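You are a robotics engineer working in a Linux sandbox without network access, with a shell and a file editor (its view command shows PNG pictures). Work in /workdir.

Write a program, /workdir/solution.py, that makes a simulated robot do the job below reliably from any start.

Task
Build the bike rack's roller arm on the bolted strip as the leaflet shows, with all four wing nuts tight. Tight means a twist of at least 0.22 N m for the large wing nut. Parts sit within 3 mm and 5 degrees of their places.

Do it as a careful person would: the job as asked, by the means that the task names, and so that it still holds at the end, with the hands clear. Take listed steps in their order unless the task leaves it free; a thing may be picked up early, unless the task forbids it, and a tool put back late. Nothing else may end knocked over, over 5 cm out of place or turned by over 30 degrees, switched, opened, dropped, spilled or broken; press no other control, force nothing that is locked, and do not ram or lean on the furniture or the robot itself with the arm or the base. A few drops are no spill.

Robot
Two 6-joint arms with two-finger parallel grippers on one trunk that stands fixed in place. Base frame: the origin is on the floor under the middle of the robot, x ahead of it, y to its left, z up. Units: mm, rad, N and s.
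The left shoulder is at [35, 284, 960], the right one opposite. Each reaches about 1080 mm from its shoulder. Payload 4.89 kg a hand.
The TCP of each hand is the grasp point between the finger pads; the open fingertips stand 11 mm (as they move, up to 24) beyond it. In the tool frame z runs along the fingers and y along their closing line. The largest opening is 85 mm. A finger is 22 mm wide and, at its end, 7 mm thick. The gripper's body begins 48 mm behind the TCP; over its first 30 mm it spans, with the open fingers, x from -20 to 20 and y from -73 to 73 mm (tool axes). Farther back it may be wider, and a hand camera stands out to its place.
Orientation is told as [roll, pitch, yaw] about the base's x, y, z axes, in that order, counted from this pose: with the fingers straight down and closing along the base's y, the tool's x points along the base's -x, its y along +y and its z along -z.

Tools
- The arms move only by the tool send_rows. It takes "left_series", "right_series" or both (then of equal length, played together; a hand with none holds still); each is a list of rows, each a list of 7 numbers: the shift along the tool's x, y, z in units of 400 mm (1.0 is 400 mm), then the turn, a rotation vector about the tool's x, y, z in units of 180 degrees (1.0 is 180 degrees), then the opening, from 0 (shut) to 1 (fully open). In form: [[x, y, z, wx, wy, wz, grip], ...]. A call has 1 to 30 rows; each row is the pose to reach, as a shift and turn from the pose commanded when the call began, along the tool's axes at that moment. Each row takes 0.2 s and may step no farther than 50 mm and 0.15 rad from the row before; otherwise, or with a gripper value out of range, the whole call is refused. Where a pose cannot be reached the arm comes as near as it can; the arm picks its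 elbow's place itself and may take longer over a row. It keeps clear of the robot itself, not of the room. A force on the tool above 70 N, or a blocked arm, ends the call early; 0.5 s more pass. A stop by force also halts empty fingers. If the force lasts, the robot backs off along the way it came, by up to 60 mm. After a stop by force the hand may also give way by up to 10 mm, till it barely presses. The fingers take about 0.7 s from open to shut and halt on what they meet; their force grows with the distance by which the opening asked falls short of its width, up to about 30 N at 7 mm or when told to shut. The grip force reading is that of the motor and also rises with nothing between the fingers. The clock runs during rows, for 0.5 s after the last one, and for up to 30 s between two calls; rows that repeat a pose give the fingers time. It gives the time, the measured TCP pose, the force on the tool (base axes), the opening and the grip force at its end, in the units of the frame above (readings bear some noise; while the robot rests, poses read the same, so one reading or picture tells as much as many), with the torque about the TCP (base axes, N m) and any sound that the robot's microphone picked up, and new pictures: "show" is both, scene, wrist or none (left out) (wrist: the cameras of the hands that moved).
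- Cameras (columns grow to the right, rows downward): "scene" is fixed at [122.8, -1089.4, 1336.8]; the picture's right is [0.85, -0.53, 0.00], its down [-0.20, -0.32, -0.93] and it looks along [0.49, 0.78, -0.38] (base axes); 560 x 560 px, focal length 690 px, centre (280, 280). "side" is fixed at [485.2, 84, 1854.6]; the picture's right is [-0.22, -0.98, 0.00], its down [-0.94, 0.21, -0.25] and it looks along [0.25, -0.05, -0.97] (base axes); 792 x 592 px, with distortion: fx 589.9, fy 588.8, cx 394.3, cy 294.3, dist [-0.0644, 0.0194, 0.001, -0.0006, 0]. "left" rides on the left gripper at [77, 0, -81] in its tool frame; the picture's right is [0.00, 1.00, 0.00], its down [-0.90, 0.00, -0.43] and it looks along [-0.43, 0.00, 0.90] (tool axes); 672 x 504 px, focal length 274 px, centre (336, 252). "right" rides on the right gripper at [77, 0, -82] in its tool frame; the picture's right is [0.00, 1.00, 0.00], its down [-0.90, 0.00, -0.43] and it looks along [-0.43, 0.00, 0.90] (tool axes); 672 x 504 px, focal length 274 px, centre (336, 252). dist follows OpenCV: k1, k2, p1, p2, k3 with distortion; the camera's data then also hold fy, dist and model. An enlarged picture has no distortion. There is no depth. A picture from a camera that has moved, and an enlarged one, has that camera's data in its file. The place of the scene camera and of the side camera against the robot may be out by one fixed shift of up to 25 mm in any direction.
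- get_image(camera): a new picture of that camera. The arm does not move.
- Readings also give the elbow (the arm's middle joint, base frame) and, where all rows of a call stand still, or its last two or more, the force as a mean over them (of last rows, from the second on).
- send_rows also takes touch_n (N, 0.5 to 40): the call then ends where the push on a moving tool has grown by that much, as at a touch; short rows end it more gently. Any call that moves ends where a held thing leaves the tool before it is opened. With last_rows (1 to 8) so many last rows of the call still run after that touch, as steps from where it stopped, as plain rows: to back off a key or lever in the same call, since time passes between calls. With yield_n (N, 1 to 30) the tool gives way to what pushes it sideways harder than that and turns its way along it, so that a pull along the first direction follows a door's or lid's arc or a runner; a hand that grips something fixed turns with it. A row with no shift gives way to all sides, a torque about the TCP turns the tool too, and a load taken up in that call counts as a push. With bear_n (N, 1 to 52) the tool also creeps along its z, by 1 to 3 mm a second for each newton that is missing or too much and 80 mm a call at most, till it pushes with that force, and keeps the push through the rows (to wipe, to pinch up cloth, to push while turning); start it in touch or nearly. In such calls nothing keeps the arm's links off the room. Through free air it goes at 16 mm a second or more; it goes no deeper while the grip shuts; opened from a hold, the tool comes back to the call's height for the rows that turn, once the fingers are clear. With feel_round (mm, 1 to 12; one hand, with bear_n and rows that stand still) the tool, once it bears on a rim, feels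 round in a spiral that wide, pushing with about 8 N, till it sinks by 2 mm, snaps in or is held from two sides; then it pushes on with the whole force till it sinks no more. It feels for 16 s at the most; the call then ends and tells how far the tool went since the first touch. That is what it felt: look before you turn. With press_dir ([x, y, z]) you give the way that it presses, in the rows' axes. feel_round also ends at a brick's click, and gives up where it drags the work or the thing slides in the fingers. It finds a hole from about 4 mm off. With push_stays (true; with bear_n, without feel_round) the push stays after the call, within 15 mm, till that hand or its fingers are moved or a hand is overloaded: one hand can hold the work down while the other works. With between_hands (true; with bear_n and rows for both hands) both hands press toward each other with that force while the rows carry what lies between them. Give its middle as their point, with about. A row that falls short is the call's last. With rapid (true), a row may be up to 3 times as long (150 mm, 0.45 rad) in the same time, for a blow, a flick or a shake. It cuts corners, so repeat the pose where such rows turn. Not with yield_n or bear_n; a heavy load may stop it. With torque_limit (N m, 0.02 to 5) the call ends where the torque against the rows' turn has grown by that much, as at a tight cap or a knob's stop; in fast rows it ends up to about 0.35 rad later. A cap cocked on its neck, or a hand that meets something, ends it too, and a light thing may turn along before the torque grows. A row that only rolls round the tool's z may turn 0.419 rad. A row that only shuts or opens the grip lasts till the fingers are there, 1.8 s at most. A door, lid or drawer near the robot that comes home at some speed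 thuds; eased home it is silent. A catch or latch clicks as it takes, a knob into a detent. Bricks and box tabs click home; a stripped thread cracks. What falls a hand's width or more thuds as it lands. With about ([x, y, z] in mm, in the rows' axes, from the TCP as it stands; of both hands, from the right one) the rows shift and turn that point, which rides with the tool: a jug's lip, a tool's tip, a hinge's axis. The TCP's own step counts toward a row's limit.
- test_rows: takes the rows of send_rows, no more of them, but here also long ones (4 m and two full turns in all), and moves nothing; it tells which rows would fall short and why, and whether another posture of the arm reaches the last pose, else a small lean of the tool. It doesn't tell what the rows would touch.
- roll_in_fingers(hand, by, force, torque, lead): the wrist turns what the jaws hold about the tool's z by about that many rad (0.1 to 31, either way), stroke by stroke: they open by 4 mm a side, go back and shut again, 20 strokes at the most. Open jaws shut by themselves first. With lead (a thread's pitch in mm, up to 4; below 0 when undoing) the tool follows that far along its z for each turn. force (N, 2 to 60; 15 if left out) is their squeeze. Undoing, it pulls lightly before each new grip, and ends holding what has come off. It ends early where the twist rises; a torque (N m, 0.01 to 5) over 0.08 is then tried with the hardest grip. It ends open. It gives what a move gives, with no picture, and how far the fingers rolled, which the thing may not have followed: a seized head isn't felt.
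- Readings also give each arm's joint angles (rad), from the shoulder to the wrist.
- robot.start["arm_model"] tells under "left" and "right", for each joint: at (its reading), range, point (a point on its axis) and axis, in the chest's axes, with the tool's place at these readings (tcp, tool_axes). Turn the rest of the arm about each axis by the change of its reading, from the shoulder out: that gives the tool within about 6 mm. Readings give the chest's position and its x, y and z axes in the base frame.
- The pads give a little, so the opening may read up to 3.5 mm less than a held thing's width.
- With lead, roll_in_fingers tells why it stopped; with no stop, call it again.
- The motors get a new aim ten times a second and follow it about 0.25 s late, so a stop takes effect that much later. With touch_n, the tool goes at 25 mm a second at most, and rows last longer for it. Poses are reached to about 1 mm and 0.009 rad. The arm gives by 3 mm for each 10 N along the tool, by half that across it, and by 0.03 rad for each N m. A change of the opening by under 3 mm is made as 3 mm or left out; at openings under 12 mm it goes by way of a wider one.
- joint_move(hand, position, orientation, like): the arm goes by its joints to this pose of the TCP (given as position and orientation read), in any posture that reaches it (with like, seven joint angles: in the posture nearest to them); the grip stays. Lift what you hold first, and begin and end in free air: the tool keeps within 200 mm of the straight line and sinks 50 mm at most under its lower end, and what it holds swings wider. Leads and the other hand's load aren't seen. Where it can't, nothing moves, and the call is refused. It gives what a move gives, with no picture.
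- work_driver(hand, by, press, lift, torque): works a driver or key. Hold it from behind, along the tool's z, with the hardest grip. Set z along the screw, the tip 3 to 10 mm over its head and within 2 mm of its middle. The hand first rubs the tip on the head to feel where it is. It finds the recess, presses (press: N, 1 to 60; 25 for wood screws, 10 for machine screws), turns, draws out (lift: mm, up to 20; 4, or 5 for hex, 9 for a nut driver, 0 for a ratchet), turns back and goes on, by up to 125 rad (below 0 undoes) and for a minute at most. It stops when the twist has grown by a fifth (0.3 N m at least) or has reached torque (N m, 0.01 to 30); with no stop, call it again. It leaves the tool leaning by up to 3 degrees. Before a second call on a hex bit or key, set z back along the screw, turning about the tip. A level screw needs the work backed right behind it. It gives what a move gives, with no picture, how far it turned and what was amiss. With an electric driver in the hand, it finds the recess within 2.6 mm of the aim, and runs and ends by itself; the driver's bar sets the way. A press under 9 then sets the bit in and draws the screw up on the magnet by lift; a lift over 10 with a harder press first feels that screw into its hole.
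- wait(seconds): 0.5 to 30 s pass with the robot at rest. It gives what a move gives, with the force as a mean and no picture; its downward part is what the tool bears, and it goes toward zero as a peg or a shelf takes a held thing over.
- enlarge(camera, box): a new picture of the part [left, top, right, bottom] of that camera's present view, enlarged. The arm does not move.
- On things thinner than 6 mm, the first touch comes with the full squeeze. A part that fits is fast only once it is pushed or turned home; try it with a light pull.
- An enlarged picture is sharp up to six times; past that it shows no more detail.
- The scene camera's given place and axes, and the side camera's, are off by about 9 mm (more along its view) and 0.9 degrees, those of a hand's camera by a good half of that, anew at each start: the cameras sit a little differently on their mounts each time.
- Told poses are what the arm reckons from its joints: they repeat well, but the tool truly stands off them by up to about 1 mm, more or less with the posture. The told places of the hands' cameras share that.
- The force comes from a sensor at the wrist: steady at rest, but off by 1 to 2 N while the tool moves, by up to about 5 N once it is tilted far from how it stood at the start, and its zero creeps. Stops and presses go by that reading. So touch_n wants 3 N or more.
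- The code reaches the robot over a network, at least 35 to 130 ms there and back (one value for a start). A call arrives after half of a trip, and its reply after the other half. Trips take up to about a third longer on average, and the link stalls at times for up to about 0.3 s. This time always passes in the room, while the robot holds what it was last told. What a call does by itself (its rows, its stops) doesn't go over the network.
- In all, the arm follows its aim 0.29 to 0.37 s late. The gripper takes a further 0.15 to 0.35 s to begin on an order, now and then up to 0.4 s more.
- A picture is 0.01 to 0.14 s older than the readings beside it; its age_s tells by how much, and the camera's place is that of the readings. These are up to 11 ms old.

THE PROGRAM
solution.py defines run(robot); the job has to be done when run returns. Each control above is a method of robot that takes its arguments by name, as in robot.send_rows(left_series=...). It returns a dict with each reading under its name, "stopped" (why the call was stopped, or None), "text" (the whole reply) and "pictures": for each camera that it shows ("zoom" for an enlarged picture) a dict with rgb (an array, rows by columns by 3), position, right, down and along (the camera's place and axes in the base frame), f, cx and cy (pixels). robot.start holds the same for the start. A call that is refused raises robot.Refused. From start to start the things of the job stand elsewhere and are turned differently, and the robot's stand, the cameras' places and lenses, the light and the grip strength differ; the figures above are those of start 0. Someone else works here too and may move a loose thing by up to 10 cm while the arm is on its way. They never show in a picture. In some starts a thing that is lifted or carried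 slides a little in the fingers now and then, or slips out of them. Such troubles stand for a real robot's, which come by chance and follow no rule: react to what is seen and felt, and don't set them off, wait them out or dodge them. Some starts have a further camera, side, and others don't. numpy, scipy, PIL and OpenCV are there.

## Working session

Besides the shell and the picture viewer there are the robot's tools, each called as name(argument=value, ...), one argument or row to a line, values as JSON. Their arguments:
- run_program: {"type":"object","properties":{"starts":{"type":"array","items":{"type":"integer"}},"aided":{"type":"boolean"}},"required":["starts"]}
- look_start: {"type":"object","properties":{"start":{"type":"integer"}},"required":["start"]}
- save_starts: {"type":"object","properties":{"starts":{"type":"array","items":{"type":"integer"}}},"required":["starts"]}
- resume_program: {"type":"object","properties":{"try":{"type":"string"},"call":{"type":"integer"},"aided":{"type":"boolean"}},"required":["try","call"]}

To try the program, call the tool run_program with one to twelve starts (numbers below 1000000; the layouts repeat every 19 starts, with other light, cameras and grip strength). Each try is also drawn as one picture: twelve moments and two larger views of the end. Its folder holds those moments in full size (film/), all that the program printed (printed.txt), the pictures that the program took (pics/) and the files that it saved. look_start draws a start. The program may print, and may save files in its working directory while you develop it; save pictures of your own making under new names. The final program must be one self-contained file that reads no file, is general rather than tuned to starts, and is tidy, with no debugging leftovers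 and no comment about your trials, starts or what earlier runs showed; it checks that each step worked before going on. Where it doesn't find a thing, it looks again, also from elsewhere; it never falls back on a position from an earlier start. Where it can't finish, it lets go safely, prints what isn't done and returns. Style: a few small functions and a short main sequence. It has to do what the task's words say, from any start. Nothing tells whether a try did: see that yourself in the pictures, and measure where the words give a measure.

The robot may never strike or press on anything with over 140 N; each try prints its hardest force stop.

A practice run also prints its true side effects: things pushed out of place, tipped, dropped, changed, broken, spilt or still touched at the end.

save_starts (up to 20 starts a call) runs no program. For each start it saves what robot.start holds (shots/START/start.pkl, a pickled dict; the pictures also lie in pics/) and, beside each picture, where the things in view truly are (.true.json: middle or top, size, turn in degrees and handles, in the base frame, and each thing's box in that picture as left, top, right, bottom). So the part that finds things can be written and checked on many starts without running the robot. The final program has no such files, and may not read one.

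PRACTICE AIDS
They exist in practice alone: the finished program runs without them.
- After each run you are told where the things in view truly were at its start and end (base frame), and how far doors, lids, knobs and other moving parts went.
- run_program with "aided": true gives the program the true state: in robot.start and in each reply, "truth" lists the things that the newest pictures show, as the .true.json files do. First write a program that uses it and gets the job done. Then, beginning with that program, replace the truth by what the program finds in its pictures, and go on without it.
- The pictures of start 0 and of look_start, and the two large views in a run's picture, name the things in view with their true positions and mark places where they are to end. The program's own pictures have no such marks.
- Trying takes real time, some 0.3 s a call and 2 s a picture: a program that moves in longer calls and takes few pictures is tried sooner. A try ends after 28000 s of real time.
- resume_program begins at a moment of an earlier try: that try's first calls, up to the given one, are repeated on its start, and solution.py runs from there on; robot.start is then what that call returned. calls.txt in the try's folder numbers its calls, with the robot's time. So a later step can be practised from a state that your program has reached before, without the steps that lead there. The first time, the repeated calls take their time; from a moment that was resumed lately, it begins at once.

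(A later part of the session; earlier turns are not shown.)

```bash
cd /workdir; cat src/6_find.py src/7_plan.py
```

```text
# ---------------------------------------------------------------- finding parts

SEEN, SURE = 0.45, 0.58  # shares of a part's edges that a picture bears out
STEADY, LOOSE = [3, 3, 0.7, 1, 1, 10], [3, 3, 2, 8, 8, 10]  # slack for a part that lies flat, or anyhow
ROLLS = dict(roller=[0], spacer=[0], nut=[0, -18.5, 18.5])  # how a part on its side may be turned about its hole


@lru_cache(None)
def attitudes(kind, anyhow):
    """The ways a kind of part may be turned: as it rests on the flat, or anyhow."""
    step = dict(spacer=11.25, nut=15, fork=4, cover=1.5).get(kind, 360)
    spins = np.arange(0, 360 / SPINS[kind] if step < 360 else 1, step)
    if kind in BOARDS:
        return [turn(Z, a) for a in spins]
    if anyhow:
        return [turn(Z, a) @ turn(Y, tilt) @ turn(Z, b) for tilt in range(10, 180 if kind == "nut" else 91, 16)
                for a in np.linspace(0, 360, round(22 * np.sin(np.radians(tilt))) + 2)[1:] for b in spins]
    return [turn(Z, a) for a in spins] + [turn(Z, a) @ turn(Y, 90) @ turn(Z, b) for b in ROLLS.get(kind, ())
                                          for a in range(0, 360 if kind == "nut" else 180, 10)]


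def guesses_at(bench, kind, eye, spot, anyhow):
    """Poses in which a part resting on the bench would be seen in front of the spot."""
    shape, ground = SHAPE[kind], bench.ground(spot[2] - 10 * (kind in BOARDS))
    anchors = [(*hole, BOARD) for hole in dict(fork=HOLES[1:3], cover=HOLES).get(kind, [])] or [shape.centre]
    return [ground.rested(shape, pose(spot - R @ anchor, R), eye) for R in attitudes(kind, anyhow) for anchor in anchors]


def rests_near(part):
    """The poses in which the part could rest on the flat with about its present heading, the nearest first."""
    centre, poses = part.shape.centre, []
    for side in [np.eye(4)] + [spin(Z, roll) @ spin(Y, 90) for roll in ROLLS.get(part.kind, ())]:
        flat = levelled(part.T @ side) @ inv(side)
        if flat[2, 2] > -0.9 or part.kind != "nut":
            poses.append(shifted(flat, part.centre - apply(flat, centre)))
    return sorted(poses, key=partial(angle_between, part.T))


def refit(bench, part, view, radius):
    """Fit a loose part anew within radius of where it was; gives the pose and its share."""
    shape, view = part.shape, view.behind(bench.things(part) + bench.bolts())
    yaws = dict(spacer=(0, -12, 12), nut=(0, -12, 12), fork=(0, -4, 4), cover=(0, -1.5, 1.5)).get(part.kind, (0,))
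    starts = [part.T] + [T for T in rests_near(part) if 5 < angle_between(T, part.T) < 42]
    guesses = [pose(part.centre) @ spin(Z, a) @ pose(-part.centre) @ T for a in yaws for T in starts]
    T, share = best_fit(shape, guesses, view, radius, LOOSE, 2 + len(starts), least=0.4, all_round=True)
    flat = rests_near(Part(part.kind, T))[0]
    if angle_between(flat, T) < 14:
        flat = bench.ground(apply(T, shape.points)[:, 2].min()).rested(shape, flat, view.T[:3, 3])
        flat, its_share = fit(shape, flat, view, STEADY, least=0.4, all_round=True)
        if its_share > 0.75 * share:
            return flat, its_share
    return T, share


def identify(bench, view, spot, kinds, thorough):
    """The part that is seen in front of a spot of the mat's plane, or None."""
    astray = abs(apply(inv(bench.frame), spot)[1]) > MAT_Y[1] + 55  # among things that are no part of the kit
    best, most = None, SURE + 0.1 if astray else SEEN
    for anyhow in (False, True)[:1 + (thorough and not astray)]:
        for kind in kinds:
            if anyhow and most > SURE and kind != best.kind:
                continue
            guesses = guesses_at(bench, kind, view.T[:3, 3], spot, anyhow)
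            radius, slack = dict(flange=28, roller=34, spacer=24, nut=24).get(kind, 14), LOOSE if anyhow else STEADY
            T, share = best_fit(SHAPE[kind], guesses, view, radius, slack, 4 + 8 * anyhow, least=0.8, all_round=True)
            if share - 0.05 * anyhow > most:
                best, most = Part(kind, T, share), share
    return best


class EdgeMap:
    """The edges on the bench that nothing known accounts for, seen from above."""
    XS, YS = np.arange(-235, 270, 1.0), np.arange(-640, 640, 1.0)

    def __init__(self, view, frame):
        self.frame, self.eye = frame, apply(inv(frame), view.T[:3, 3])
        top, seen = view.top_view(np.log(cv2.GaussianBlur(view.light, (0, 0), 1) + 0.004), frame, self.XS, self.YS)
        g = (cv2.Sobel(top, cv2.CV_32F, 1, 0) + 1j * cv2.Sobel(top, cv2.CV_32F, 0, 1)) / 8
        energy = (abs(g) ** 2).mean(2) + 1e-9
        self.direction = (g * g).mean(2) / energy
        self.strength = np.clip((np.sqrt(energy) - 0.1) / 0.15, 0, 1) * seen
        self.strength[(self.XS[:, None] > LEAFLET_FOOT - 3) & (abs(self.YS) < 260)] = 0
        for z in (0, TABLE):
            rim = self.pixels(apply(frame, box(MAT_X, MAT_Y, (z, z)).corners))
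            cv2.polylines(self.strength, [rim], True, 0, 5)

    def pixels(self, points):
        rays = apply(inv(self.frame), points) - self.eye
        flat = self.eye + rays * (self.eye[2] / np.maximum(-rays[:, 2:], 20))
        return cv2.convexHull(np.rint(flat[:, 1::-1] - [self.YS[0], self.XS[0]]).astype(np.int32))

    def erase(self, solids):
        for outline in (self.pixels(solid.corners) for solid in solids):
            cv2.fillConvexPoly(self.strength, outline, 0)
            cv2.polylines(self.strength, [outline], True, 0, 10)

    def busiest(self):
        """The spot with the most edges of all directions around it, and their amount."""
        def near(values):
            return cv2.GaussianBlur(cv2.resize(values, None, fx=1 / 3, fy=1 / 3, interpolation=cv2.INTER_AREA), (0, 0), 3.5)

        aligned = self.strength * self.direction
        amount = near(self.strength) - np.hypot(near(aligned.real.copy()), near(aligned.imag.copy()))
        i, j = np.unravel_index(amount.argmax(), amount.shape)
        return apply(self.frame, [self.XS[3 * i + 1], self.YS[3 * j + 1], 0]), amount[i, j]


def take_stock(bench, view):
    """Bring the list of loose parts, and of other things in the way, up to date with a view."""
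    for part in list(bench.loose):
        if view.behind(bench.things(part)).screened(apply(part.T, part.shape.points)).mean() < 0.4:
            found = Part(part.kind, *refit(bench, part, view, 5))
            if found.share < SEEN:
                bench.loose.remove(part)
            elif found.share > part.share or norm(found.centre - part.centre) > 3:
                part.T, part.share = found.T, found.share
    bench.clutter = [thing for thing in bench.clutter if view.screened(thing.centre[None])[0]]
    edges, ground = EdgeMap(view, bench.frame), bench.ground()
    edges.erase(bench.fixtures() + bench.things() + view.screens)
    for _ in range(30):
        spot, amount = edges.busiest()
        if amount < 0.045:
            break
        kinds = [kind for kind in SHAPE if bench.lacks(kind)]
        uneven = ground.headroom(spot[None], 36) < ground.headroom(spot[None], -36) - 5
        part = identify(bench, view.behind(bench.things()), spot, kinds, uneven)
        unknown = prism(ring(16, 12), 0, 45).at(pose(spot))
        if part:
            part.T, part.share = refit(bench, part, view, 2)
            bench.loose.append(part)
        else:
            bench.clutter.append(unknown)
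        edges.erase(part.shape.at(part.T) if part else [unknown])


def search_odd_places(bench, view, kind):
    """Look for a missing part in any attitude where something unknown was seen, and on top of the boards."""
    tops = apply(bench.frame, [(x, y, 0) for x in range(-75, 126, 25) for y in range(-400, 401, 25)])
    heights = -bench.ground(np.inf).headroom(tops[:, None])
    spots = [(spot, False) for spot in (tops + np.outer(heights, Z))[heights >= BOARD - 1]]
    spots += [(thing.corners[:12].mean(0), True) for thing in bench.clutter]
    clear = view.behind(bench.things())
    found = [identify(bench, clear, spot, [kind], anyhow) for spot, anyhow in spots
             if not clear.screened(spot[None] + 3 * Z)[0]]
    part = max(filter(None, found), key=lambda part: part.share, default=None)
    if part and part.share > SURE - 0.03:
        bench.loose.append(part)
        bench.clutter = [thing for thing in bench.clutter if norm((thing.centre - part.centre)[:2]) > 45]


def rough_bench(view):
    """The bench's frame from the pattern of strip, cleats and cover on the mat, and how well it matches."""
    red = np.log(view.tone[..., 0] ** 2 / view.tone[..., 1])
    x, y = np.meshgrid(np.arange(-60, 119, 3.0), np.arange(-225, 226, 3.0), indexing="ij")
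    pattern = ((abs(abs(x - 50) - 50) < 20) & (abs(y) < 167)) | ((abs(x) < 32) & (abs(abs(y) - 160) < 21))
    xs, ys, matches = np.arange(-360, 420, 3.0), np.arange(-600, 600, 3.0), []
    grain = np.random.default_rng(0).uniform(0, 0.02, (len(xs), len(ys))).astype(np.float32)
    for yaw in np.arange(-24, 25, 1.5):
        frame = pose([750, 0, BENCH_HEIGHT + 20], turn(Z, yaw))
        top, seen = view.top_view(red, frame, xs, ys)
        top = np.where(seen, top, np.median(top[seen])) + grain
        match = cv2.matchTemplate(top, pattern.astype(np.float32), cv2.TM_CCOEFF_NORMED)
        i, j = np.unravel_index(match.argmax(), match.shape)
        matches.append((frame @ pose([xs[i] - x[0, 0], ys[j] - y[0, 0], -20]), match.max()))
    return max(matches, key=lambda entry: entry[1])


def exact_bench(view, rough):
    """The bench's level frame, from the edges of the strip, its bolts and the cover."""
    shape = bolted_strip().add(rectangle(19, 166.5, (100, 0)), 12, 27).drill(4.7, 12, 27, np.add(HOLES, (100, 0)))
    guesses = [rough @ pose(z * Z, turn(Z, a)) for a in (-1.5, 0, 1.5) for z in range(-24, 25, 6)]
    T, share = best_fit(shape, guesses, view, 24, [4, 4, 8, 0.15, 0.15, 1.5], 6)
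    return levelled(T), share


# ---------------------------------------------------------------- choosing grasps

BLOCKED = np.inf
CLEARANCE = 0.5  # of the fingertips over the mat

ENDWISE = [np.c_[-way * Y, way * Z, -X] for way in (1, -1)]  # axes of a tool that shuts along a part's hole
WING_SPAN, WING_TIPS = 39.8, [[(x, y, z) for x in (-2, 2) for z in (14, 19.5)] for y in (19.7, -19.7)]


@dataclass(eq=False)
class Grasp:
    T: np.ndarray        # the tool's pose in the part's frame
    contact: np.ndarray  # the point between the pads, in the part's frame
    width: float
    cost: float = 0.0
    mounts: bool = True  # whether the part can go onto its bolt in this grasp
    lands: bool = False  # whether a fingertip must touch down to reach the part


@dataclass
class Plan:
    """How an arm takes a part, and whether it goes to its seat or is first set down in one of the goal poses."""
    cost: float = BLOCKED
    part: Part = None
    arm: Arm = None
    grasp: Grasp = None
    tool: np.ndarray = None
    opening: float = FULL_OPENING
    goals: np.ndarray = None


def cheapest(plans):
    return min(plans, key=lambda plan: plan.cost, default=Plan())


def grasp_of(width, contact, depth, lean, azimuth=0, **more):
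    """A grasp that leans about its closing line, with the pads' lowest corner depth below the contact."""
    sin, cos = abs(np.sin(np.radians(lean))), np.cos(np.radians(lean))
    aside = min(abs(lean) / 25, 1) * max(0, 11 - depth)
    on_pad = [-np.sign(lean) * aside, 0, fingertip(width) - (depth - (11 - aside) * sin) / cos]
    R = turn(Z, azimuth) @ turn(Y, lean) @ DOWN
    return Grasp(pose(contact - R @ on_pad, R), np.array(contact, float), width, **more)


def pinch_of(width, contact, R, past, cost):
    """A grasp that serves only to move a part; the fingertips reach so far past the contact."""
    return Grasp(pose(contact - (fingertip(width) - past) * R[:, 2], R), np.array(contact, float), width, cost, False)


def fallen_grasps(width, height):
    """Grasps for a round part that is on its side or leans: across its middle, or by its two faces."""
    return ([pinch_of(width, height / 2 * Z, turn(Y, lean) @ DOWN, 6, 20) for lean in (-90, -75, -60, 60, 75, 90)]
            + [pinch_of(height, (width / 2 - 6, 0, height / 2), R, 6, 50) for R in ENDWISE])


@lru_cache(None)
def grasps(kind):
    leans = (0, -15, 15, -30, 30, -45, 45)
    if kind in BOARDS:
        width, x = dict(fork=(40.3, -1.3), cover=(38, 0))[kind]
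        return [grasp_of(width, (x, 0, 7.5), depth, lean, azimuth, cost=cost) for depth, cost in ((12, 0), (6, 30))
                for lean in (0, -8, 8, -16, 16, -24, 24, -32, 32, -42, 42) for azimuth in (90, -90)]
    if kind == "nut":
        return ([grasp_of(16.5, 8 * Z, 4.5, lean, 90, mounts=not lean) for lean in leans[:5]]
                + [pinch_of(11.7, (5.8, 0, 5.85), R, 2.5, 10) for R in ENDWISE])
    if kind == "washer":
        return ([grasp_of(24, 1.5 * Z, 4.5, lean) for lean in leans[:5]]
                + [grasp_of(24, 2.2 * Z, 1.4, lean, cost=40) for lean in leans[:5]] + fallen_grasps(24, 3))
    width, height, level, depth = dict(flange=(50, 8, 5.6, 4), roller=(34.5, 60, 45, 15), spacer=(37, 31, 24, 9))[kind]
    return [grasp_of(width, level * Z, depth, lean) for lean in leans] + fallen_grasps(width, height)


def by_wings(part, relief, way, lean, aside, lag):
    """A grasp of a nut's wing tips that reaches as low as it can and follows their slope to within lag."""
    (x, y, z), contact = way * part.T[:3, 1], 16.8 * Z
    slope = np.degrees(np.arcsin(np.clip(z, -1, 1)))
    roll = np.clip(slope - np.clip(slope, -lag, lag), -40, 40)
    tool = pose(apply(part.T, contact), turn(Z, np.degrees(np.arctan2(-x, y))) @ turn(X, roll))
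    tool = tool @ grasp_of(WING_SPAN, 0 * Z, 10, lean).T @ pose(aside * X)
    lacking = max(0, CLEARANCE - relief.headroom(apply(tool, hand_points(WING_SPAN + 10, WING_SPAN))))
    tool = tool @ pose(lacking / tool[2, 2] * Z)
    on_pads = apply(inv(tool) @ part.T, WING_TIPS)
    overlap = np.minimum(fingertip(WING_SPAN) - on_pads[..., 2], 11 - abs(on_pads[..., 0])).max(1).min()
    shallow = max(0, 4 - overlap)
    cost = 3 * shallow ** 2 + 10 * max(0, abs(slope - roll) - 4) + 0.06 * lean ** 2 + abs(aside)
    holds = overlap > 0 and abs(slope - roll) < 14
    return Grasp(inv(part.T) @ tool, contact, WING_SPAN, cost if holds else BLOCKED, False, lacking * shallow > 0)


def wing_grasps(part, relief):
    return [min((by_wings(part, relief, way, lean, aside, lag) for aside in (0, -4, 4, -8, 8) for lag in (4, 8, 13)),
                key=lambda grasp: grasp.cost) for lean in (0, -12, 12, -24, 24) for way in (1, -1) if part.kind == "nut"]


def strain(arm, tools, rise, twist=0.0):
    """What speaks against each of the tool's poses, from which it must be able to rise so far."""
    spare = np.minimum(arm.spare_reach(tools), arm.spare_reach(shifted(tools, rise * Z)))
    turned, tilt = arm.twist(tools), np.degrees(np.arccos(np.clip(-tools[:, 2, 2], -1, 1)))
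    cost = (0.25 * tilt + 0.008 * tilt ** 2 + 0.05 * abs(turned - twist) + 0.6 * (12 - spare).clip(0)
            + 0.05 * (-100 * tools[:, 2, 0]).clip(0) ** 1.5)  # a low camera sees badly
    far = tools[:, 1, 3] * np.sign(arm.shoulder[1]) < -330
    return np.where((spare < 0) | (abs(turned) > TWIST_LIMIT - 4) | (tilt > 75) | far, BLOCKED, cost)


def doubts(part, tools):
    """What speaks against each of the tool's poses because one like it has missed the part."""
    return sum(100 * (abs(tools[:, :3, 1] @ T[:3, 1]) > 0.9) * (tools[:, :3, 2] @ T[:3, 2] > 0.85) for T in part.misses)


def best_pose(arm, grasp, tools, costs, relief, short=1.5, per_mm=10.0):
    """The cheapest of the tool's poses with room for the hand, which may stop up to short above the pose."""
    best = Plan()
    for i in np.argsort(costs):
        if costs[i] + grasp.cost >= best.cost:
            break
        for play, margin, extra in ((14, 6, 0), (10, 2, 15), (6, 0, 70)):
            opening = min(grasp.width + play, FULL_OPENING)
            lacking = max(0, CLEARANCE - arm.headroom(relief, tools[i], opening, grasp.width, margin))
            cost = costs[i] + grasp.cost + extra + per_mm * lacking
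            if lacking <= short and cost < best.cost:
                best = Plan(cost, None, arm, grasp, shifted(tools[i], lacking * Z), opening)
    return best


def best_pick(arm, grasp, part, relief):
    """The pads may meet the part a little askew."""
    askew = (0, 3, 6, 10, 14) if part.kind in BOARDS else (0, 7, 12) if tilt_of(part.T) > 3 else (0,)
    angles, alike = np.unique([askew, np.negative(askew)]), symmetries(part.kind)
    across = unit(np.cross(grasp.T[:3, 1], Z)) if grasp.mounts else grasp.T[:3, 0]
    rolled = np.array([pose(grasp.contact) @ spin(across, a) @ pose(-grasp.contact) @ grasp.T for a in angles])
    tools = (part.T @ alike[:, None] @ rolled).reshape(-1, 4, 4)
    costs = strain(arm, tools, 20) + doubts(part, tools) + np.tile(2 * abs(angles), len(alike))
    return best_pose(arm, grasp, tools, costs, relief, 1.5 if grasp.mounts else 0.6)


def all_picks(bench, part, relief):
    plans = [best_pick(arm, grasp, part, relief) for arm in bench.arms for grasp in grasps(part.kind)]
    for grasp, arm in itertools.product(wing_grasps(part, relief), bench.arms):
        tools = (part.T @ grasp.T)[None]
        plans.append(best_pose(arm, grasp, tools, strain(arm, tools, 20) + doubts(part, tools), relief, 0.6))
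    return sorted((plan for plan in plans if plan.cost < BLOCKED), key=lambda plan: plan.cost)


def best_place(arm, grasp, held, goals, relief, short=7):
    """Where the tool sets a part down in one of the goal poses, or lets it go up to short above."""
    tools = goals @ inv(held)
    return best_pose(arm, grasp, tools, strain(arm, tools, 15), relief, short, 8)


def best_mount(bench, arm, grasp, held, seat, relief):
    """Where the tool lets go of a part on its bolts."""
    alike = turns(24) if seat.kind == "nut" else symmetries(seat.kind)
    tools, height = bench.strip @ seat.T @ alike @ inv(held), BOLT_TOP - seat.T[2, 3]
    costs = strain(arm, tools, height + 4, 160 if seat.kind == "nut" else 0)
    if seat.kind == "nut":
        costs[arm.twist(tools) < 140] = BLOCKED
    return best_pose(arm, grasp, tools, costs, relief, max(height - 7, 0), 0.4)


@lru_cache(None)
def turns(n):
    return np.array([spin(Z, 360 * k / n) for k in range(n)])


def free_spots(bench, part, near):
    """Places on the mat that will stay free, the roomy ones and those near the given point first."""
    relief = bench.relief(part, finished=True)
    spots = apply(bench.frame, [(x, y, 0) for x in range(MAT_X[0] + 35, MAT_X[1] - 30, 22)
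                                for y in range(MAT_Y[0] + 60, MAT_Y[1] - 55, 25)])
    room = sum(relief.headroom(spots[:, None], margin) > -0.5 for margin in (32, 44, 58))
    order, chosen = np.argsort(norm(spots - near, axis=1) - 120 * room), []
    for spot in spots[order][room[order] > 0]:
        if all(norm(spot - other) > 60 for other in chosen):
            chosen.append(spot)
    return chosen[:8]


@lru_cache(None)
def resting_turns(kind):
    """Sets of attitudes to set a part down in, the best first.

    It may be let go at a slant, from which it rights itself; or else on its side, or about to fall on it."""
    if kind == "nut":
        wings_to_robot = [spin(Z, 180 + a) for a in range(-60, 61, 20)]
        return [[S @ spin(Y, tilt) @ flip for tilt in tilts for S in headings for flip in symmetries("nut")]
                for tilts, headings in (((0, 24), turns(24)), ((90,), wings_to_robot), ((120,), wings_to_robot))]
    slants = dict(flange=(25, 45), washer=(25, 45), spacer=(30, 90), roller=(12, 90)).get(kind, ())
    return [turns(24)] + [[S @ spin(Y, tilt) for tilt in (slant, -slant) for S in turns(24)] for slant in slants]


def resting_at(shape, attitude, spot):
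    return shifted(attitude, spot - apply(attitude, shape.centre) * [1, 1, 0] - apply(attitude, shape.points)[:, 2].min() * Z)


def plan_direct(bench, part, seat, relief):
    """The best way to take a part straight to its seat."""
    plans = []
    for arm, grasp in itertools.product(bench.arms, grasps(part.kind)):
        mount = best_mount(bench, arm, grasp, inv(grasp.T), seat, relief) if grasp.mounts else Plan()
        if mount.cost < cheapest(plans).cost:
            plans.append(best_pick(arm, grasp, part, relief))
            plans[-1].cost, plans[-1].part = plans[-1].cost + mount.cost, part
    return cheapest(plans)


def plan_relay(bench, part, seat, relief):
    """The best way to set a part down elsewhere, so that it gets nearer to going onto its seat."""
    near = (part.centre + 2 * apply(bench.strip, seat.T[:3, 3] if seat else np.zeros(3))) / 3
    spots, picks = free_spots(bench, part, near), all_picks(bench, part, relief)
    best = Plan()
    for (rank, attitudes_there), spot in itertools.product(enumerate(resting_turns(part.kind)), spots):
        goals = np.array([resting_at(part.shape, T, spot) for T in attitudes_there])
        extra = 60 + rank * (170 + 150 * part.moves) + 0.05 * norm(spot - near)
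        if seat and rank == 0:
            extra += plan_direct(bench, Part(part.kind, goals[0]), seat, relief).cost
        for pick in itertools.takewhile(lambda pick: pick.cost + extra < best.cost, picks):
            cost = pick.cost + extra + best_place(pick.arm, pick.grasp, inv(pick.grasp.T), goals, relief).cost
            best = cheapest([best, replace(pick, cost=cost, part=part, goals=goals)])
    return best


def plan_for(bench, seat):
    """The best next move toward filling a seat."""
    parts = [part for part in bench.loose if part.kind == seat.kind]
    best = Plan()
    for planner, good_enough in ((plan_direct, 90), (plan_relay, BLOCKED)):
        for part in parts:
            plan = planner(bench, part, seat, bench.relief(part))
            plan.cost += 20 * len(part.misses) + 20 * part.moves + 600 * max(0, SURE - part.share)
            best = cheapest([best, plan])
        if best.cost < good_enough:
            break
    return best


def plan_clearing(bench):
    """A move for a part that the growing roller arm would shut in; it has no part if there is none."""
    for part in bench.loose:
        x, y, _ = apply(inv(bench.frame), part.centre)
        near = part.kind in ("spacer", "nut") and abs(x + 20) < 110 and abs(y) < 300
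        if near and part.share > SURE and len(part.misses) + part.moves < 2:
            now, later = (cheapest(all_picks(bench, part, bench.relief(part, finished))) for finished in (False, True))
            if later.cost > min(now.cost + 25, 100) and (plan := plan_relay(bench, part, None, bench.relief(part))).part:
                return plan
    return Plan()
```

```bash
cd /workdir; cat src/8_handle.py src/8_nuts.py src/9_main.py
```

```text
# ---------------------------------------------------------------- getting about and looking round

CRUISE, HOVER = 145.0, 68.0  # the least heights of hand and load over the mat: to cross it, to look at a part
VIEWPOINTS = [(-25, 245), (-25, -245), (130, 90), (130, -90), (60, 450), (60, -450), (-170, 150), (-170, -150)]


def lowest(arm, T, opening):
    """The height of the lowest point of hand and load."""
    return apply(T, np.vstack([hand_points(round(opening), round(opening)), arm.carried()]))[:, 2].min()


def raised(arm, T, height, opening):
    return shifted(T, max(0, height - lowest(arm, T, opening)) * Z)


def room_at(arm, relief, T):
    room = arm.headroom(relief, T, FULL_OPENING, arm.width, 8)
    return min(room, relief.headroom(apply(T, arm.carried()), 8)) if arm.load else room


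def travel(bench, arm, target, opening=None):
    """Rise, cross over whatever stands in between, and come down at the target."""
    for other in bench.arms:
        if other is not arm and norm((other.T - other.home)[:3, 3]) > 20:
            travel(bench, other, other.home)
    relief = bench.relief()
    for height in bench.frame[2, 3] + CRUISE + np.arange(0, 200, 25):
        up, over = (arm.drawn_in(raised(arm, T, height, arm.width)) for T in (arm.T, target))
        if min(room_at(arm, relief, T) for T in arm.between(up, over, 42)) > 6:
            break
    if opening is not None:
        arm.move(up)
        arm.asked = opening
    arm.move(up, over, target)


def overlook(bench, arm, spot):
    """A wide view from high over a spot of the mat."""
    travel(bench, arm, arm.drawn_in(pose(spot + 380 * Z, DOWN)))
    return arm.look_wide()


def find_bench(left, right):
    """Find the strip from above, and make the two arms agree on where it is."""
    right.move(right.home)
    for x, y in ((700, 0), (620, 160), (620, -120), (780, 80)):
        left.move(left.drawn_in(pose([x, y, 1110], turn(Y, -8) @ DOWN)))
        rough, match = rough_bench(left.view(left.enlarge((0, 0), left.lens.size)))
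        if match < 0.6:
            continue
        views = [overlook(Bench(rough, [left, right]), arm, apply(rough, [*spot, 0]))
                 for arm, spot in zip((left, right), VIEWPOINTS)]
        (frame, share), (other, other_share) = (exact_bench(view, rough) for view in views)
        if min(share, other_share) > SURE:
            bench, shift = Bench(frame, [left, right]), (frame - other)[:3, 3]
            right.shift, right.T, views[1].T = shift, shifted(right.T, shift), shifted(views[1].T, shift)
            for view in views:
                take_stock(bench, view)
            return bench
    raise Mishap("the bolted strip was not found")


def survey(bench, kind, spots):
    """Look down from over the spots, then from further places for as long as a part of the kind is missing."""
    further = apply(bench.frame, np.c_[VIEWPOINTS, np.zeros(len(VIEWPOINTS))])
    further = sorted(further, key=lambda spot: norm(spot - spots[0])) if spots else further
    for spot in itertools.chain(spots, itertools.takewhile(lambda _: bench.lacks(kind), further)):
        arm = max(bench.arms, key=lambda arm: (spot[1] + 40) * arm.shoulder[1])
        view = overlook(bench, arm, np.r_[spot[:2], bench.frame[2, 3]])
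        take_stock(bench, view)
        if bench.lacks(kind):
            search_odd_places(bench, view, kind)


# ---------------------------------------------------------------- taking and setting down

def nearest_alike(kind, T, to):
    """Of the moves that leave a part looking the same, the one that brings T nearest to a pose."""
    alike = symmetries(kind)
    return alike[np.einsum("kij,ij->k", (T @ alike)[:, :3, :3], to[:3, :3]).argmax()]


def locate(bench, arm, part, radius, least=SEEN):
    """Look closely at a loose part and bring its pose up to date."""
    view = arm.look(apply(part.T, part.shape.points), radius + 6)
    before, (part.T, part.share) = part.T, refit(bench, part, view, radius)
    if part.share < SURE and radius > 10:
        anyhow = identify(bench, view.behind(bench.things(part)), apply(before, part.shape.centre), [part.kind], True)
        if anyhow and anyhow.share > part.share + 0.08:
            part.T = anyhow.T
            part.T, part.share = refit(bench, part, view, 2)
    part.T = part.T @ nearest_alike(part.kind, part.T, before)
    if part.share < least:
        part.T = before
        raise Mishap(f"the {part.kind} is not where it was")


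def reaim(bench, plan, before, within):
    """The tool's pose for a part that was planned at another pose; None if that calls for a new plan."""
    part, was = plan.part, apply(before, plan.part.shape.centre)
    shift, yaw = part.centre - was, rotvec(part.T[:3, :3] @ before[:3, :3].T) * Z
    tool = pose(was + shift * [1, 1, part.kind != "nut"], turn(yaw)) @ pose(-was) @ plan.tool
    lacking = max(0, CLEARANCE - plan.arm.headroom(bench.relief(part), tool, plan.opening, plan.grasp.width, 0))
    near = norm(shift) < within and norm(yaw) < 0.2 and angle_between(part.T, before) < (12 if within > 4 else 25)
    return shifted(tool, lacking * Z) if near and lacking < 2 and plan.arm.spare_reach(tool) > -3 else None


def squeezed(part, held, grasp):
    """A part's pose in the tool's frame, turned as in the grasp, once the pads have squared and centred it."""
    held = held @ nearest_alike(part.kind, held, inv(grasp.T))
    contact, line = apply(held, grasp.contact), (held @ grasp.T)[:3, 1]
    return pose(contact * [1, 0, 1], swing(line, Y)) @ pose(-contact) @ held


def pick(bench, plan):
    """Take a part as planned. Gives False, with the hand empty, if a closer look calls for a new plan."""
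    arm, part, planned = plan.arm, plan.part, plan.part.T
    height = max(bench.frame[2, 3] + HOVER, apply(part.T, part.shape.points)[:, 2].max() + 15)
    travel(bench, arm, arm.drawn_in(raised(arm, plan.tool, height, plan.opening)), plan.opening)
    locate(bench, arm, part, 26)
    tool = reaim(bench, plan, planned, 6)
    if tool is None:
        return False
    back = unit(Z - tool[2, 1] * tool[:3, 1])  # along the pads' faces
    above = arm.drawn_in(raised(arm, shifted(tool, 20 * back), height - 6, plan.opening))
    touched = arm.feel((above, 5), (shifted(tool, 20 * back), 5), (shifted(tool, 4 * back), 5), (tool, 1.5))
    if touched and (arm.T - tool)[2, 3] > 3.5:
        arm.move(shifted(arm.T, 10 * back))
        raise Mishap(f"something is in the way of the {part.kind}")
    floor, planned, plan.tool = arm.T[2, 3] + 1 if touched else -np.inf, part.T, tool
    locate(bench, arm, part, 7, 0.7 * SEEN)
    tool = reaim(bench, plan, planned, 4)
    if tool is None:
        return False
    arm.settle(shifted(tool, max(0, floor - tool[2, 3]) * Z), 0.6 if part.kind == "nut" else 1.2)
    if plan.grasp.lands and not arm.feel((shifted(tool, -4 * Z), 0.7), touch=4) and (tool - arm.T)[2, 3] > 3.3:
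        arm.move(tool)
    arm.grasp = plan.grasp
    arm.take(part)
    arm.held = squeezed(part, inv(arm.T) @ part.T, plan.grasp)
    bench.loose.remove(part)
    return True


def check_hold(bench, arm, view):
    """Fit the held part's pose in the hand anew; gives whether it has stayed about as it was."""
    shape, before, axes = arm.load.shape, arm.T @ arm.held, arm.T[:3, :3]
    T, share = fit(shape, before, view, [1.5, 0.4, 0.5, 0.7, 2, 0.7], axes, 0.3)
    contact = pose(apply(arm.T, [0, 0, fingertip(arm.width) - 6]))
    slid = [shifted(contact @ spin(axes[:, 1], a) @ inv(contact) @ before, -drop * Z)
            for a in range(-24, 25, 8) for drop in (0, 3, 6, 10)]
    other, its_share = best_fit(shape, slid, view, 6, [3, 0.5, 2, 1.5, 8, 2], 4, axes=axes, least=0.3)
    if its_share > max(1.15 * share, SEEN):
        T, share = other, its_share
    if share > 0.7 * SEEN:
        arm.held = inv(arm.T) @ T
    return norm(apply(arm.T @ arm.held, shape.points) - apply(before, shape.points), axis=1).max() < 4


def set_down(bench, arm, goals, short=7):
    """Set the held part down on the mat in one of the goal poses, and see how it lies."""
    part, relief = arm.load, bench.relief()
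    for _ in range(2):
        place = best_place(arm, arm.grasp, arm.held, goals, relief, short)
        if place.tool is None:
            raise Mishap(f"there is no room for the {part.kind}")
        travel(bench, arm, arm.drawn_in(raised(arm, place.tool, bench.frame[2, 3] + HOVER, arm.width)))
        if check_hold(bench, arm, arm.look(apply(arm.T, arm.carried()), 12)):
            break
    hover, goal = arm.T, goals[np.argmin([angle_between(T, place.tool @ arm.held) for T in goals])]
    tool = best_place(arm, arm.grasp, arm.held, goal[None], relief, short).tool
    tool = place.tool if tool is None else tool
    above = arm.drawn_in(raised(arm, tool, bench.frame[2, 3] + HOVER - 6, arm.width))
    arm.feel((above, 5), (shifted(tool, 4 * Z), 5), (shifted(tool, -4 * Z), 1.2), touch=5)
    if (arm.T - tool)[2, 3] > 8:
        bench.clutter.append(prism(ring(25, 12), 0, 60).at(pose(goal[:3, 3])))
        raise Mishap(f"something is in the way of the {part.kind}")
    resting = rests_near(Part(part.kind, arm.T @ arm.held))[0]
    part.T, part.moves = bench.ground().rested(part.shape, resting, resting[:3, 3] + 1e4 * Z), part.moves + 1
    bench.loose.append(part)
    arm.let_go(place.opening)
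    arm.move(arm.drawn_in(shifted(arm.T, (hover - arm.T)[2, 3] * Z)))
    locate(bench, arm, part, 20)


def put_aside(bench, arm):
    """Set the held part down where it lay at first, or else at any free place."""
    part, relief = Part(arm.load.kind, arm.T @ arm.held), bench.relief()
    rests = [bench.frame @ pose(p) for kind, p in RESTS if kind == part.kind and kind in BOARDS]
    choices = [np.array([T, T @ spin(Z, 180)][:SPINS[part.kind]]) for T in rests] or [
        np.array([resting_at(part.shape, T, spot) for T in attitudes_there])
        for attitudes_there in resting_turns(part.kind) + [turns(24) @ pose(R=part.T[:3, :3])]
        for spot in free_spots(bench, part, part.centre)]
    for short, goals in itertools.product((7, 25), choices):
        if best_place(arm, arm.grasp, arm.held, goals, relief, short).tool is not None:
            return set_down(bench, arm, goals, short)
    raise Mishap(f"there is no room for the {part.kind}")


# ---------------------------------------------------------------- putting parts on the bolts

NUDGES = [(0, 0)] + [r * np.array(d) for r in (0.9, 1.8) for d in ((1, 0), (-1, 0), (0, 1), (0, -1))] + [(0, 0)]


def bolts_of(seat):
    return dict(fork=INNER, cover=BOLT_Y).get(seat.kind, (seat.T[1, 3],))


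def standoff(bench, arm, seat, entry, relief, rank):
    """A pose near the entry from which the camera sees both the held part and the tips of its bolts."""
    tips = apply(bench.strip, [(*p, z) for y in bolts_of(seat) for p in ring(5.5, 8, (0, y)) for z in (BOLT_TOP, BOLT_TOP - 9)])

    def cost(T):
        hidden = arm.sight(T).behind(arm.load.shape.at(T @ arm.held)).screened(tips).mean()
        unfit = arm.spare_reach(T) < 0 or room_at(arm, relief, T) < 2
        return norm((T - entry)[:2, 3]) + 200 * hidden + 300 * unfit

    shifts = [np.zeros(2)] + [p for radius in (10, 20, 30, 42, 56) for p in ring(radius, 12)]
    return arm.drawn_in(sorted((shifted(entry, [*p, 18]) for p in shifts), key=cost)[2 * rank])


def find_bolts(bench, arm, seat, view):
    """Fit the strip, which is loose in its cleats, to the tips of the seat's bolts."""
    ys, T, slack = bolts_of(seat), bench.strip, 3.0
    view = view.behind(arm.load.shape.at(arm.T @ arm.held))
    if seat.kind in ("washer", "nut"):  # the bare bolt mirrors the cover, so that its edges are faint
        T, slack = best_fit(bolt_in_cover(ys[0], seat.kind == "nut"), [T], view, 7, [3, 3, 0.3, 0, 0, 0.5], least=0.3)[0], 0.5
    T, share = best_fit(bolt_tips(ys), [T], view.behind(bench.things()), 2.4 * slack,
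                        [slack, slack, 0.3, 0, 0, 1.5 * (len(ys) > 1)], least=0.3)
    if share > SEEN:
        bench.strip = T
    return share > SEEN


def align(bench, arm, seat):
    """Bring the held part just over its bolts. Gives the plan to mount it, and the tool's pose as it enters."""
    for attempt in range(4):
        relief = bench.relief()
        plan = best_mount(bench, arm, arm.grasp, arm.held, seat, relief)
        if plan.tool is None:
            break
        goal, middle = inv(bench.strip) @ plan.tool @ arm.held, arm.load.shape.centre
        depth = BOLT_TOP + middle[2] - apply(goal, middle)[2]
        outlook = standoff(bench, arm, seat, shifted(plan.tool, depth * Z), relief, attempt)
        if min(room_at(arm, relief, T) for T in arm.between(arm.T, outlook, 10)) > 2 and angle_between(arm.T, outlook) < 10:
            arm.move(outlook)
        else:
            travel(bench, arm, outlook)
        tips = apply(bench.strip, [(0, y, z) for y in bolts_of(seat) for z in (BOLT_TOP, BOLT_TOP - 20)])
        view = arm.look(np.vstack([apply(arm.T, arm.carried()), tips]), 12)
        if check_hold(bench, arm, view) & find_bolts(bench, arm, seat, view):
            plan.tool = bench.strip @ goal @ inv(arm.held)
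            entry = shifted(plan.tool, depth * Z)
            arm.move(shifted(entry, 10 * Z), shifted(entry, 3 * Z))
            arm.settle(shifted(entry, 3 * Z), 0.4)
            return plan, entry
    raise Mishap(f"the {seat.kind} could not be lined up with its bolt")


def lower(arm, target):
    """Lower the held part to the target, nudging it sideways wherever it catches. Gives whether it got there."""
    for nudge in NUDGES:
        height = (arm.T - target)[2, 3]
        legs = ((height + 1, 2), (max(height - 7, 2), 1.5), (2, 3.5), (-1, 1.5))
        arm.feel(*((shifted(target, [*nudge, z]), step) for z, step in legs))
        if (arm.T - target)[2, 3] < 3:
            return True
    return False


def seen_on_bolt(bench, arm, seat, gaps):
    """Which of these heights over its seat the camera sees a part at, or None."""
    poses = [shifted(bench.strip @ seat.T, gap * Z) for gap in gaps]
    view = arm.look(np.vstack(apply(np.array(poses), seat.shape.points)), 10).behind(bench.things() + bench.bolts())
    yaws = dict(spacer=(0, 15, 30)).get(seat.kind, (0,))
    slack = [1, 1, 0.7, 0.5, 0.5, 8 if len(yaws) > 1 else 0.5]
    shares = [best_fit(seat.shape, [T @ spin(Z, a) for a in yaws], view, 3, slack, least=0.25)[1] for T in poses]
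    return gaps[np.argmax(shares)] if max(shares) > 0.8 * SEEN else None


def gap_to_seat(bench, arm, seat):
    """How far over its seat the part that was let go has come to rest."""
    for rise in (0, 25, 25):
        if rise:
            arm.feel((arm.drawn_in(shifted(arm.T, rise * Z)), 5), touch=15)
        for gaps in ([0], np.arange(4, BOLT_TOP - seat.T[2, 3], 2)):
            if (gap := seen_on_bolt(bench, arm, seat, gaps)) is not None:
                return gap
    raise Mishap(f"the {seat.kind} is not on its bolt")


def mount(bench, arm, seat):
    """Thread the held part on its bolts, lower it as far as the hand can go, and let it sink to its seat."""
    part, (plan, entry) = arm.load, align(bench, arm, seat)
    for _ in range(4):
        with suppress(Slip):
            if not lower(arm, plan.tool) and (entry - arm.T)[2, 3] < 7:
                arm.feel((shifted(entry, 15 * Z), 4), touch=15)
                plan, entry = align(bench, arm, seat)
                continue
        arm.let_go(plan.opening)
        gap = gap_to_seat(bench, arm, seat)
        if not gap:
            return
        arm.feel((shifted(entry, (seat.T[2, 3] + gap - BOLT_TOP) * Z), 3))
        arm.take(part)
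    raise Mishap(f"the {seat.kind} does not go down its bolt")


# ---------------------------------------------------------------- the wing nuts

TIGHT = 0.7             # N m at the wrist: enough for the thread's friction, and for the stack to settle
TURNING_OPENING = 48.0  # lets the wings pass


def roll(arm, degrees, step, **options):
    """Turn about the tool's axis, or about the held nut's, and follow the thread."""
    angles = np.linspace(0, degrees, int(np.ceil(abs(degrees) / step)) + 1)[1:]
    centre = arm.held[:3, 3] if arm.load else np.zeros(3)
    return arm.send([[*(centre - turn(Z, a) @ centre + PITCH * a / 360 * Z), 0, 0, np.radians(a), arm.asked]
                     for a in angles], **options)


def stroke_left(arm):
    return arm.twist(arm.T) + TWIST_LIMIT - 10


def start_thread(bench, arm, seat):
    """Set the held nut on its bolt and turn it till the thread draws it down."""
    for _ in range(3):
        entry = align(bench, arm, seat)[1]
        if tilt_of(arm.held) > 3.5:
            raise Mishap("the nut sits askew in the fingers")
        arm.feel((shifted(entry, -5 * Z), 1.2), touch=5)
        top, stroke = arm.T[2, 3], stroke_left(arm)
        if entry[2, 3] - top > 0.8:
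            roll(arm, stroke, 21, bear_n=5)
            if top - arm.T[2, 3] > 0.5:
                return
            roll(arm, -stroke, 21, bear_n=2)
        arm.feel((shifted(arm.T, 15 * Z), 3), touch=15)
    raise Mishap("the nut does not take the thread")


def regrip(arm):
    """Take the nut on the bolt, first going back by half a turn if the wrist is at its end."""
    if stroke_left(arm) < 10:
        arm.asked, back = 0.0, [[0, 0, 0, 0, 0, -angle] for angle in np.linspace(0, np.pi, 9)]
        arm.send([[*row, TURNING_OPENING] for row in back] + [[*back[-1], arm.asked]])
    elif arm.asked:
        arm.grip(0)
    if not 13.5 < arm.width < 24:
        arm.grip(TURNING_OPENING)
        raise Mishap("the nut is not on its bolt")


def tighten(arm, zero):
    """Turn the nut by small steps. Gives whether it got tight."""
    for _ in range(40):
        regrip(arm)
        roll(arm, np.clip(20 * (TIGHT - arm.moment[2] + zero), 3, 8), 4)
        if arm.moment[2] - zero > TIGHT:
            return True
    return False


def run_down(arm):
    """Turn a started nut stroke by stroke till it meets its washer, and tighten it."""
    zero = arm.moment[2]
    for _ in range(22):
        regrip(arm)
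        if roll(arm, stroke_left(arm), 22.5, torque_limit=0.1) and tighten(arm, zero):
            break
    arm.grip(TURNING_OPENING)


def screw_on(bench, arm, seat):
    start_thread(bench, arm, seat)
    nut, tip = arm.T @ arm.held, apply(bench.strip, [0, seat.T[1, 3], BOLT_TOP])
    upright = shifted(levelled(nut), (tip - nut[:3, 3]) * [1, 1, 0])
    arm.let_go(TURNING_OPENING)
    arm.settle(upright @ arm.grasp.T, 0.5)
    run_down(arm)
    bench.screwed.append((arm, arm.T))


def try_nut(bench, arm, tool):
    """Go back to a nut that was screwed on and take up any slack. Gives whether it is tight."""
    for _ in range(2):
        with suppress(Mishap):
            travel(bench, arm, shifted(tool, 30 * Z), TURNING_OPENING)
            arm.feel((tool, 4))
            tight = tighten(arm, arm.moment[2])
            arm.grip(TURNING_OPENING)
            if tight:
                return True
    return False


# ---------------------------------------------------------------- the job

def empty_hands(bench):
    for arm, _ in itertools.product(bench.arms, range(3)):
        with suppress(Mishap):
            if arm.load:
                put_aside(bench, arm)


def carry_out(bench, plan, seat):
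    """Make one planned move. Gives whether it filled the seat."""
    if not pick(bench, plan):
        return False
    if plan.goals is not None:
        set_down(bench, plan.arm, plan.goals)
        return False
    (screw_on if seat.kind == "nut" else mount)(bench, plan.arm, seat)
    bench.mounted.append(seat)
    return True


def fill(bench, seat):
    """Put a part on a seat, first clearing away what it would shut in. After a mishap, look round and go on."""
    troubles = 0
    for _ in range(30):
        plan = plan_clearing(bench)
        plan = plan if plan.part else plan_for(bench, seat)
        try:
            if not plan.part:
                raise Mishap(f"no {seat.kind} can be taken")
            if carry_out(bench, plan, seat):
                return
        except Mishap as trouble:
            print(f"Trying again: {trouble}.")
            troubles += 1 if plan.part else 3
            if plan.part:
                plan.part.misses.append(plan.tool)
            empty_hands(bench)
            if troubles > 9 or any(arm.load for arm in bench.arms):
                break
            suspects = [plan.part] if plan.part else [part for part in bench.loose if part.kind == seat.kind]
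            with suppress(Mishap):
                survey(bench, (plan.part or seat).kind, [part.centre for part in suspects])
    raise Mishap(f"no {seat.kind} could be put on")


def clear_hands(bench):
    empty_hands(bench)
    for arm in sorted(bench.arms, key=lambda arm: -norm((arm.T - arm.home)[:3, 3])):
        with suppress(Mishap):
            travel(bench, arm, arm.home)


def run(robot):
    try:
        bench = find_bench(Arm(robot, "left"), Arm(robot, "right"))
    except Mishap as trouble:
        print(f"Nothing is built: {trouble}.")
        return
    try:
        for seat in SEATS:
            fill(bench, seat)
        slack = sum(not try_nut(bench, arm, tool) for arm, tool in bench.screwed)
        print(f"Not done: {slack} wing nuts are not tight." if slack else "The roller arm is built and its wing nuts are tight.")
    except Mishap as trouble:
        missing = ", ".join(seat.kind for seat in SEATS[len(bench.mounted):])
        print(f"Not done: {trouble}. Still to do: {missing or 'checking the wing nuts'}.")
    clear_hands(bench)
```

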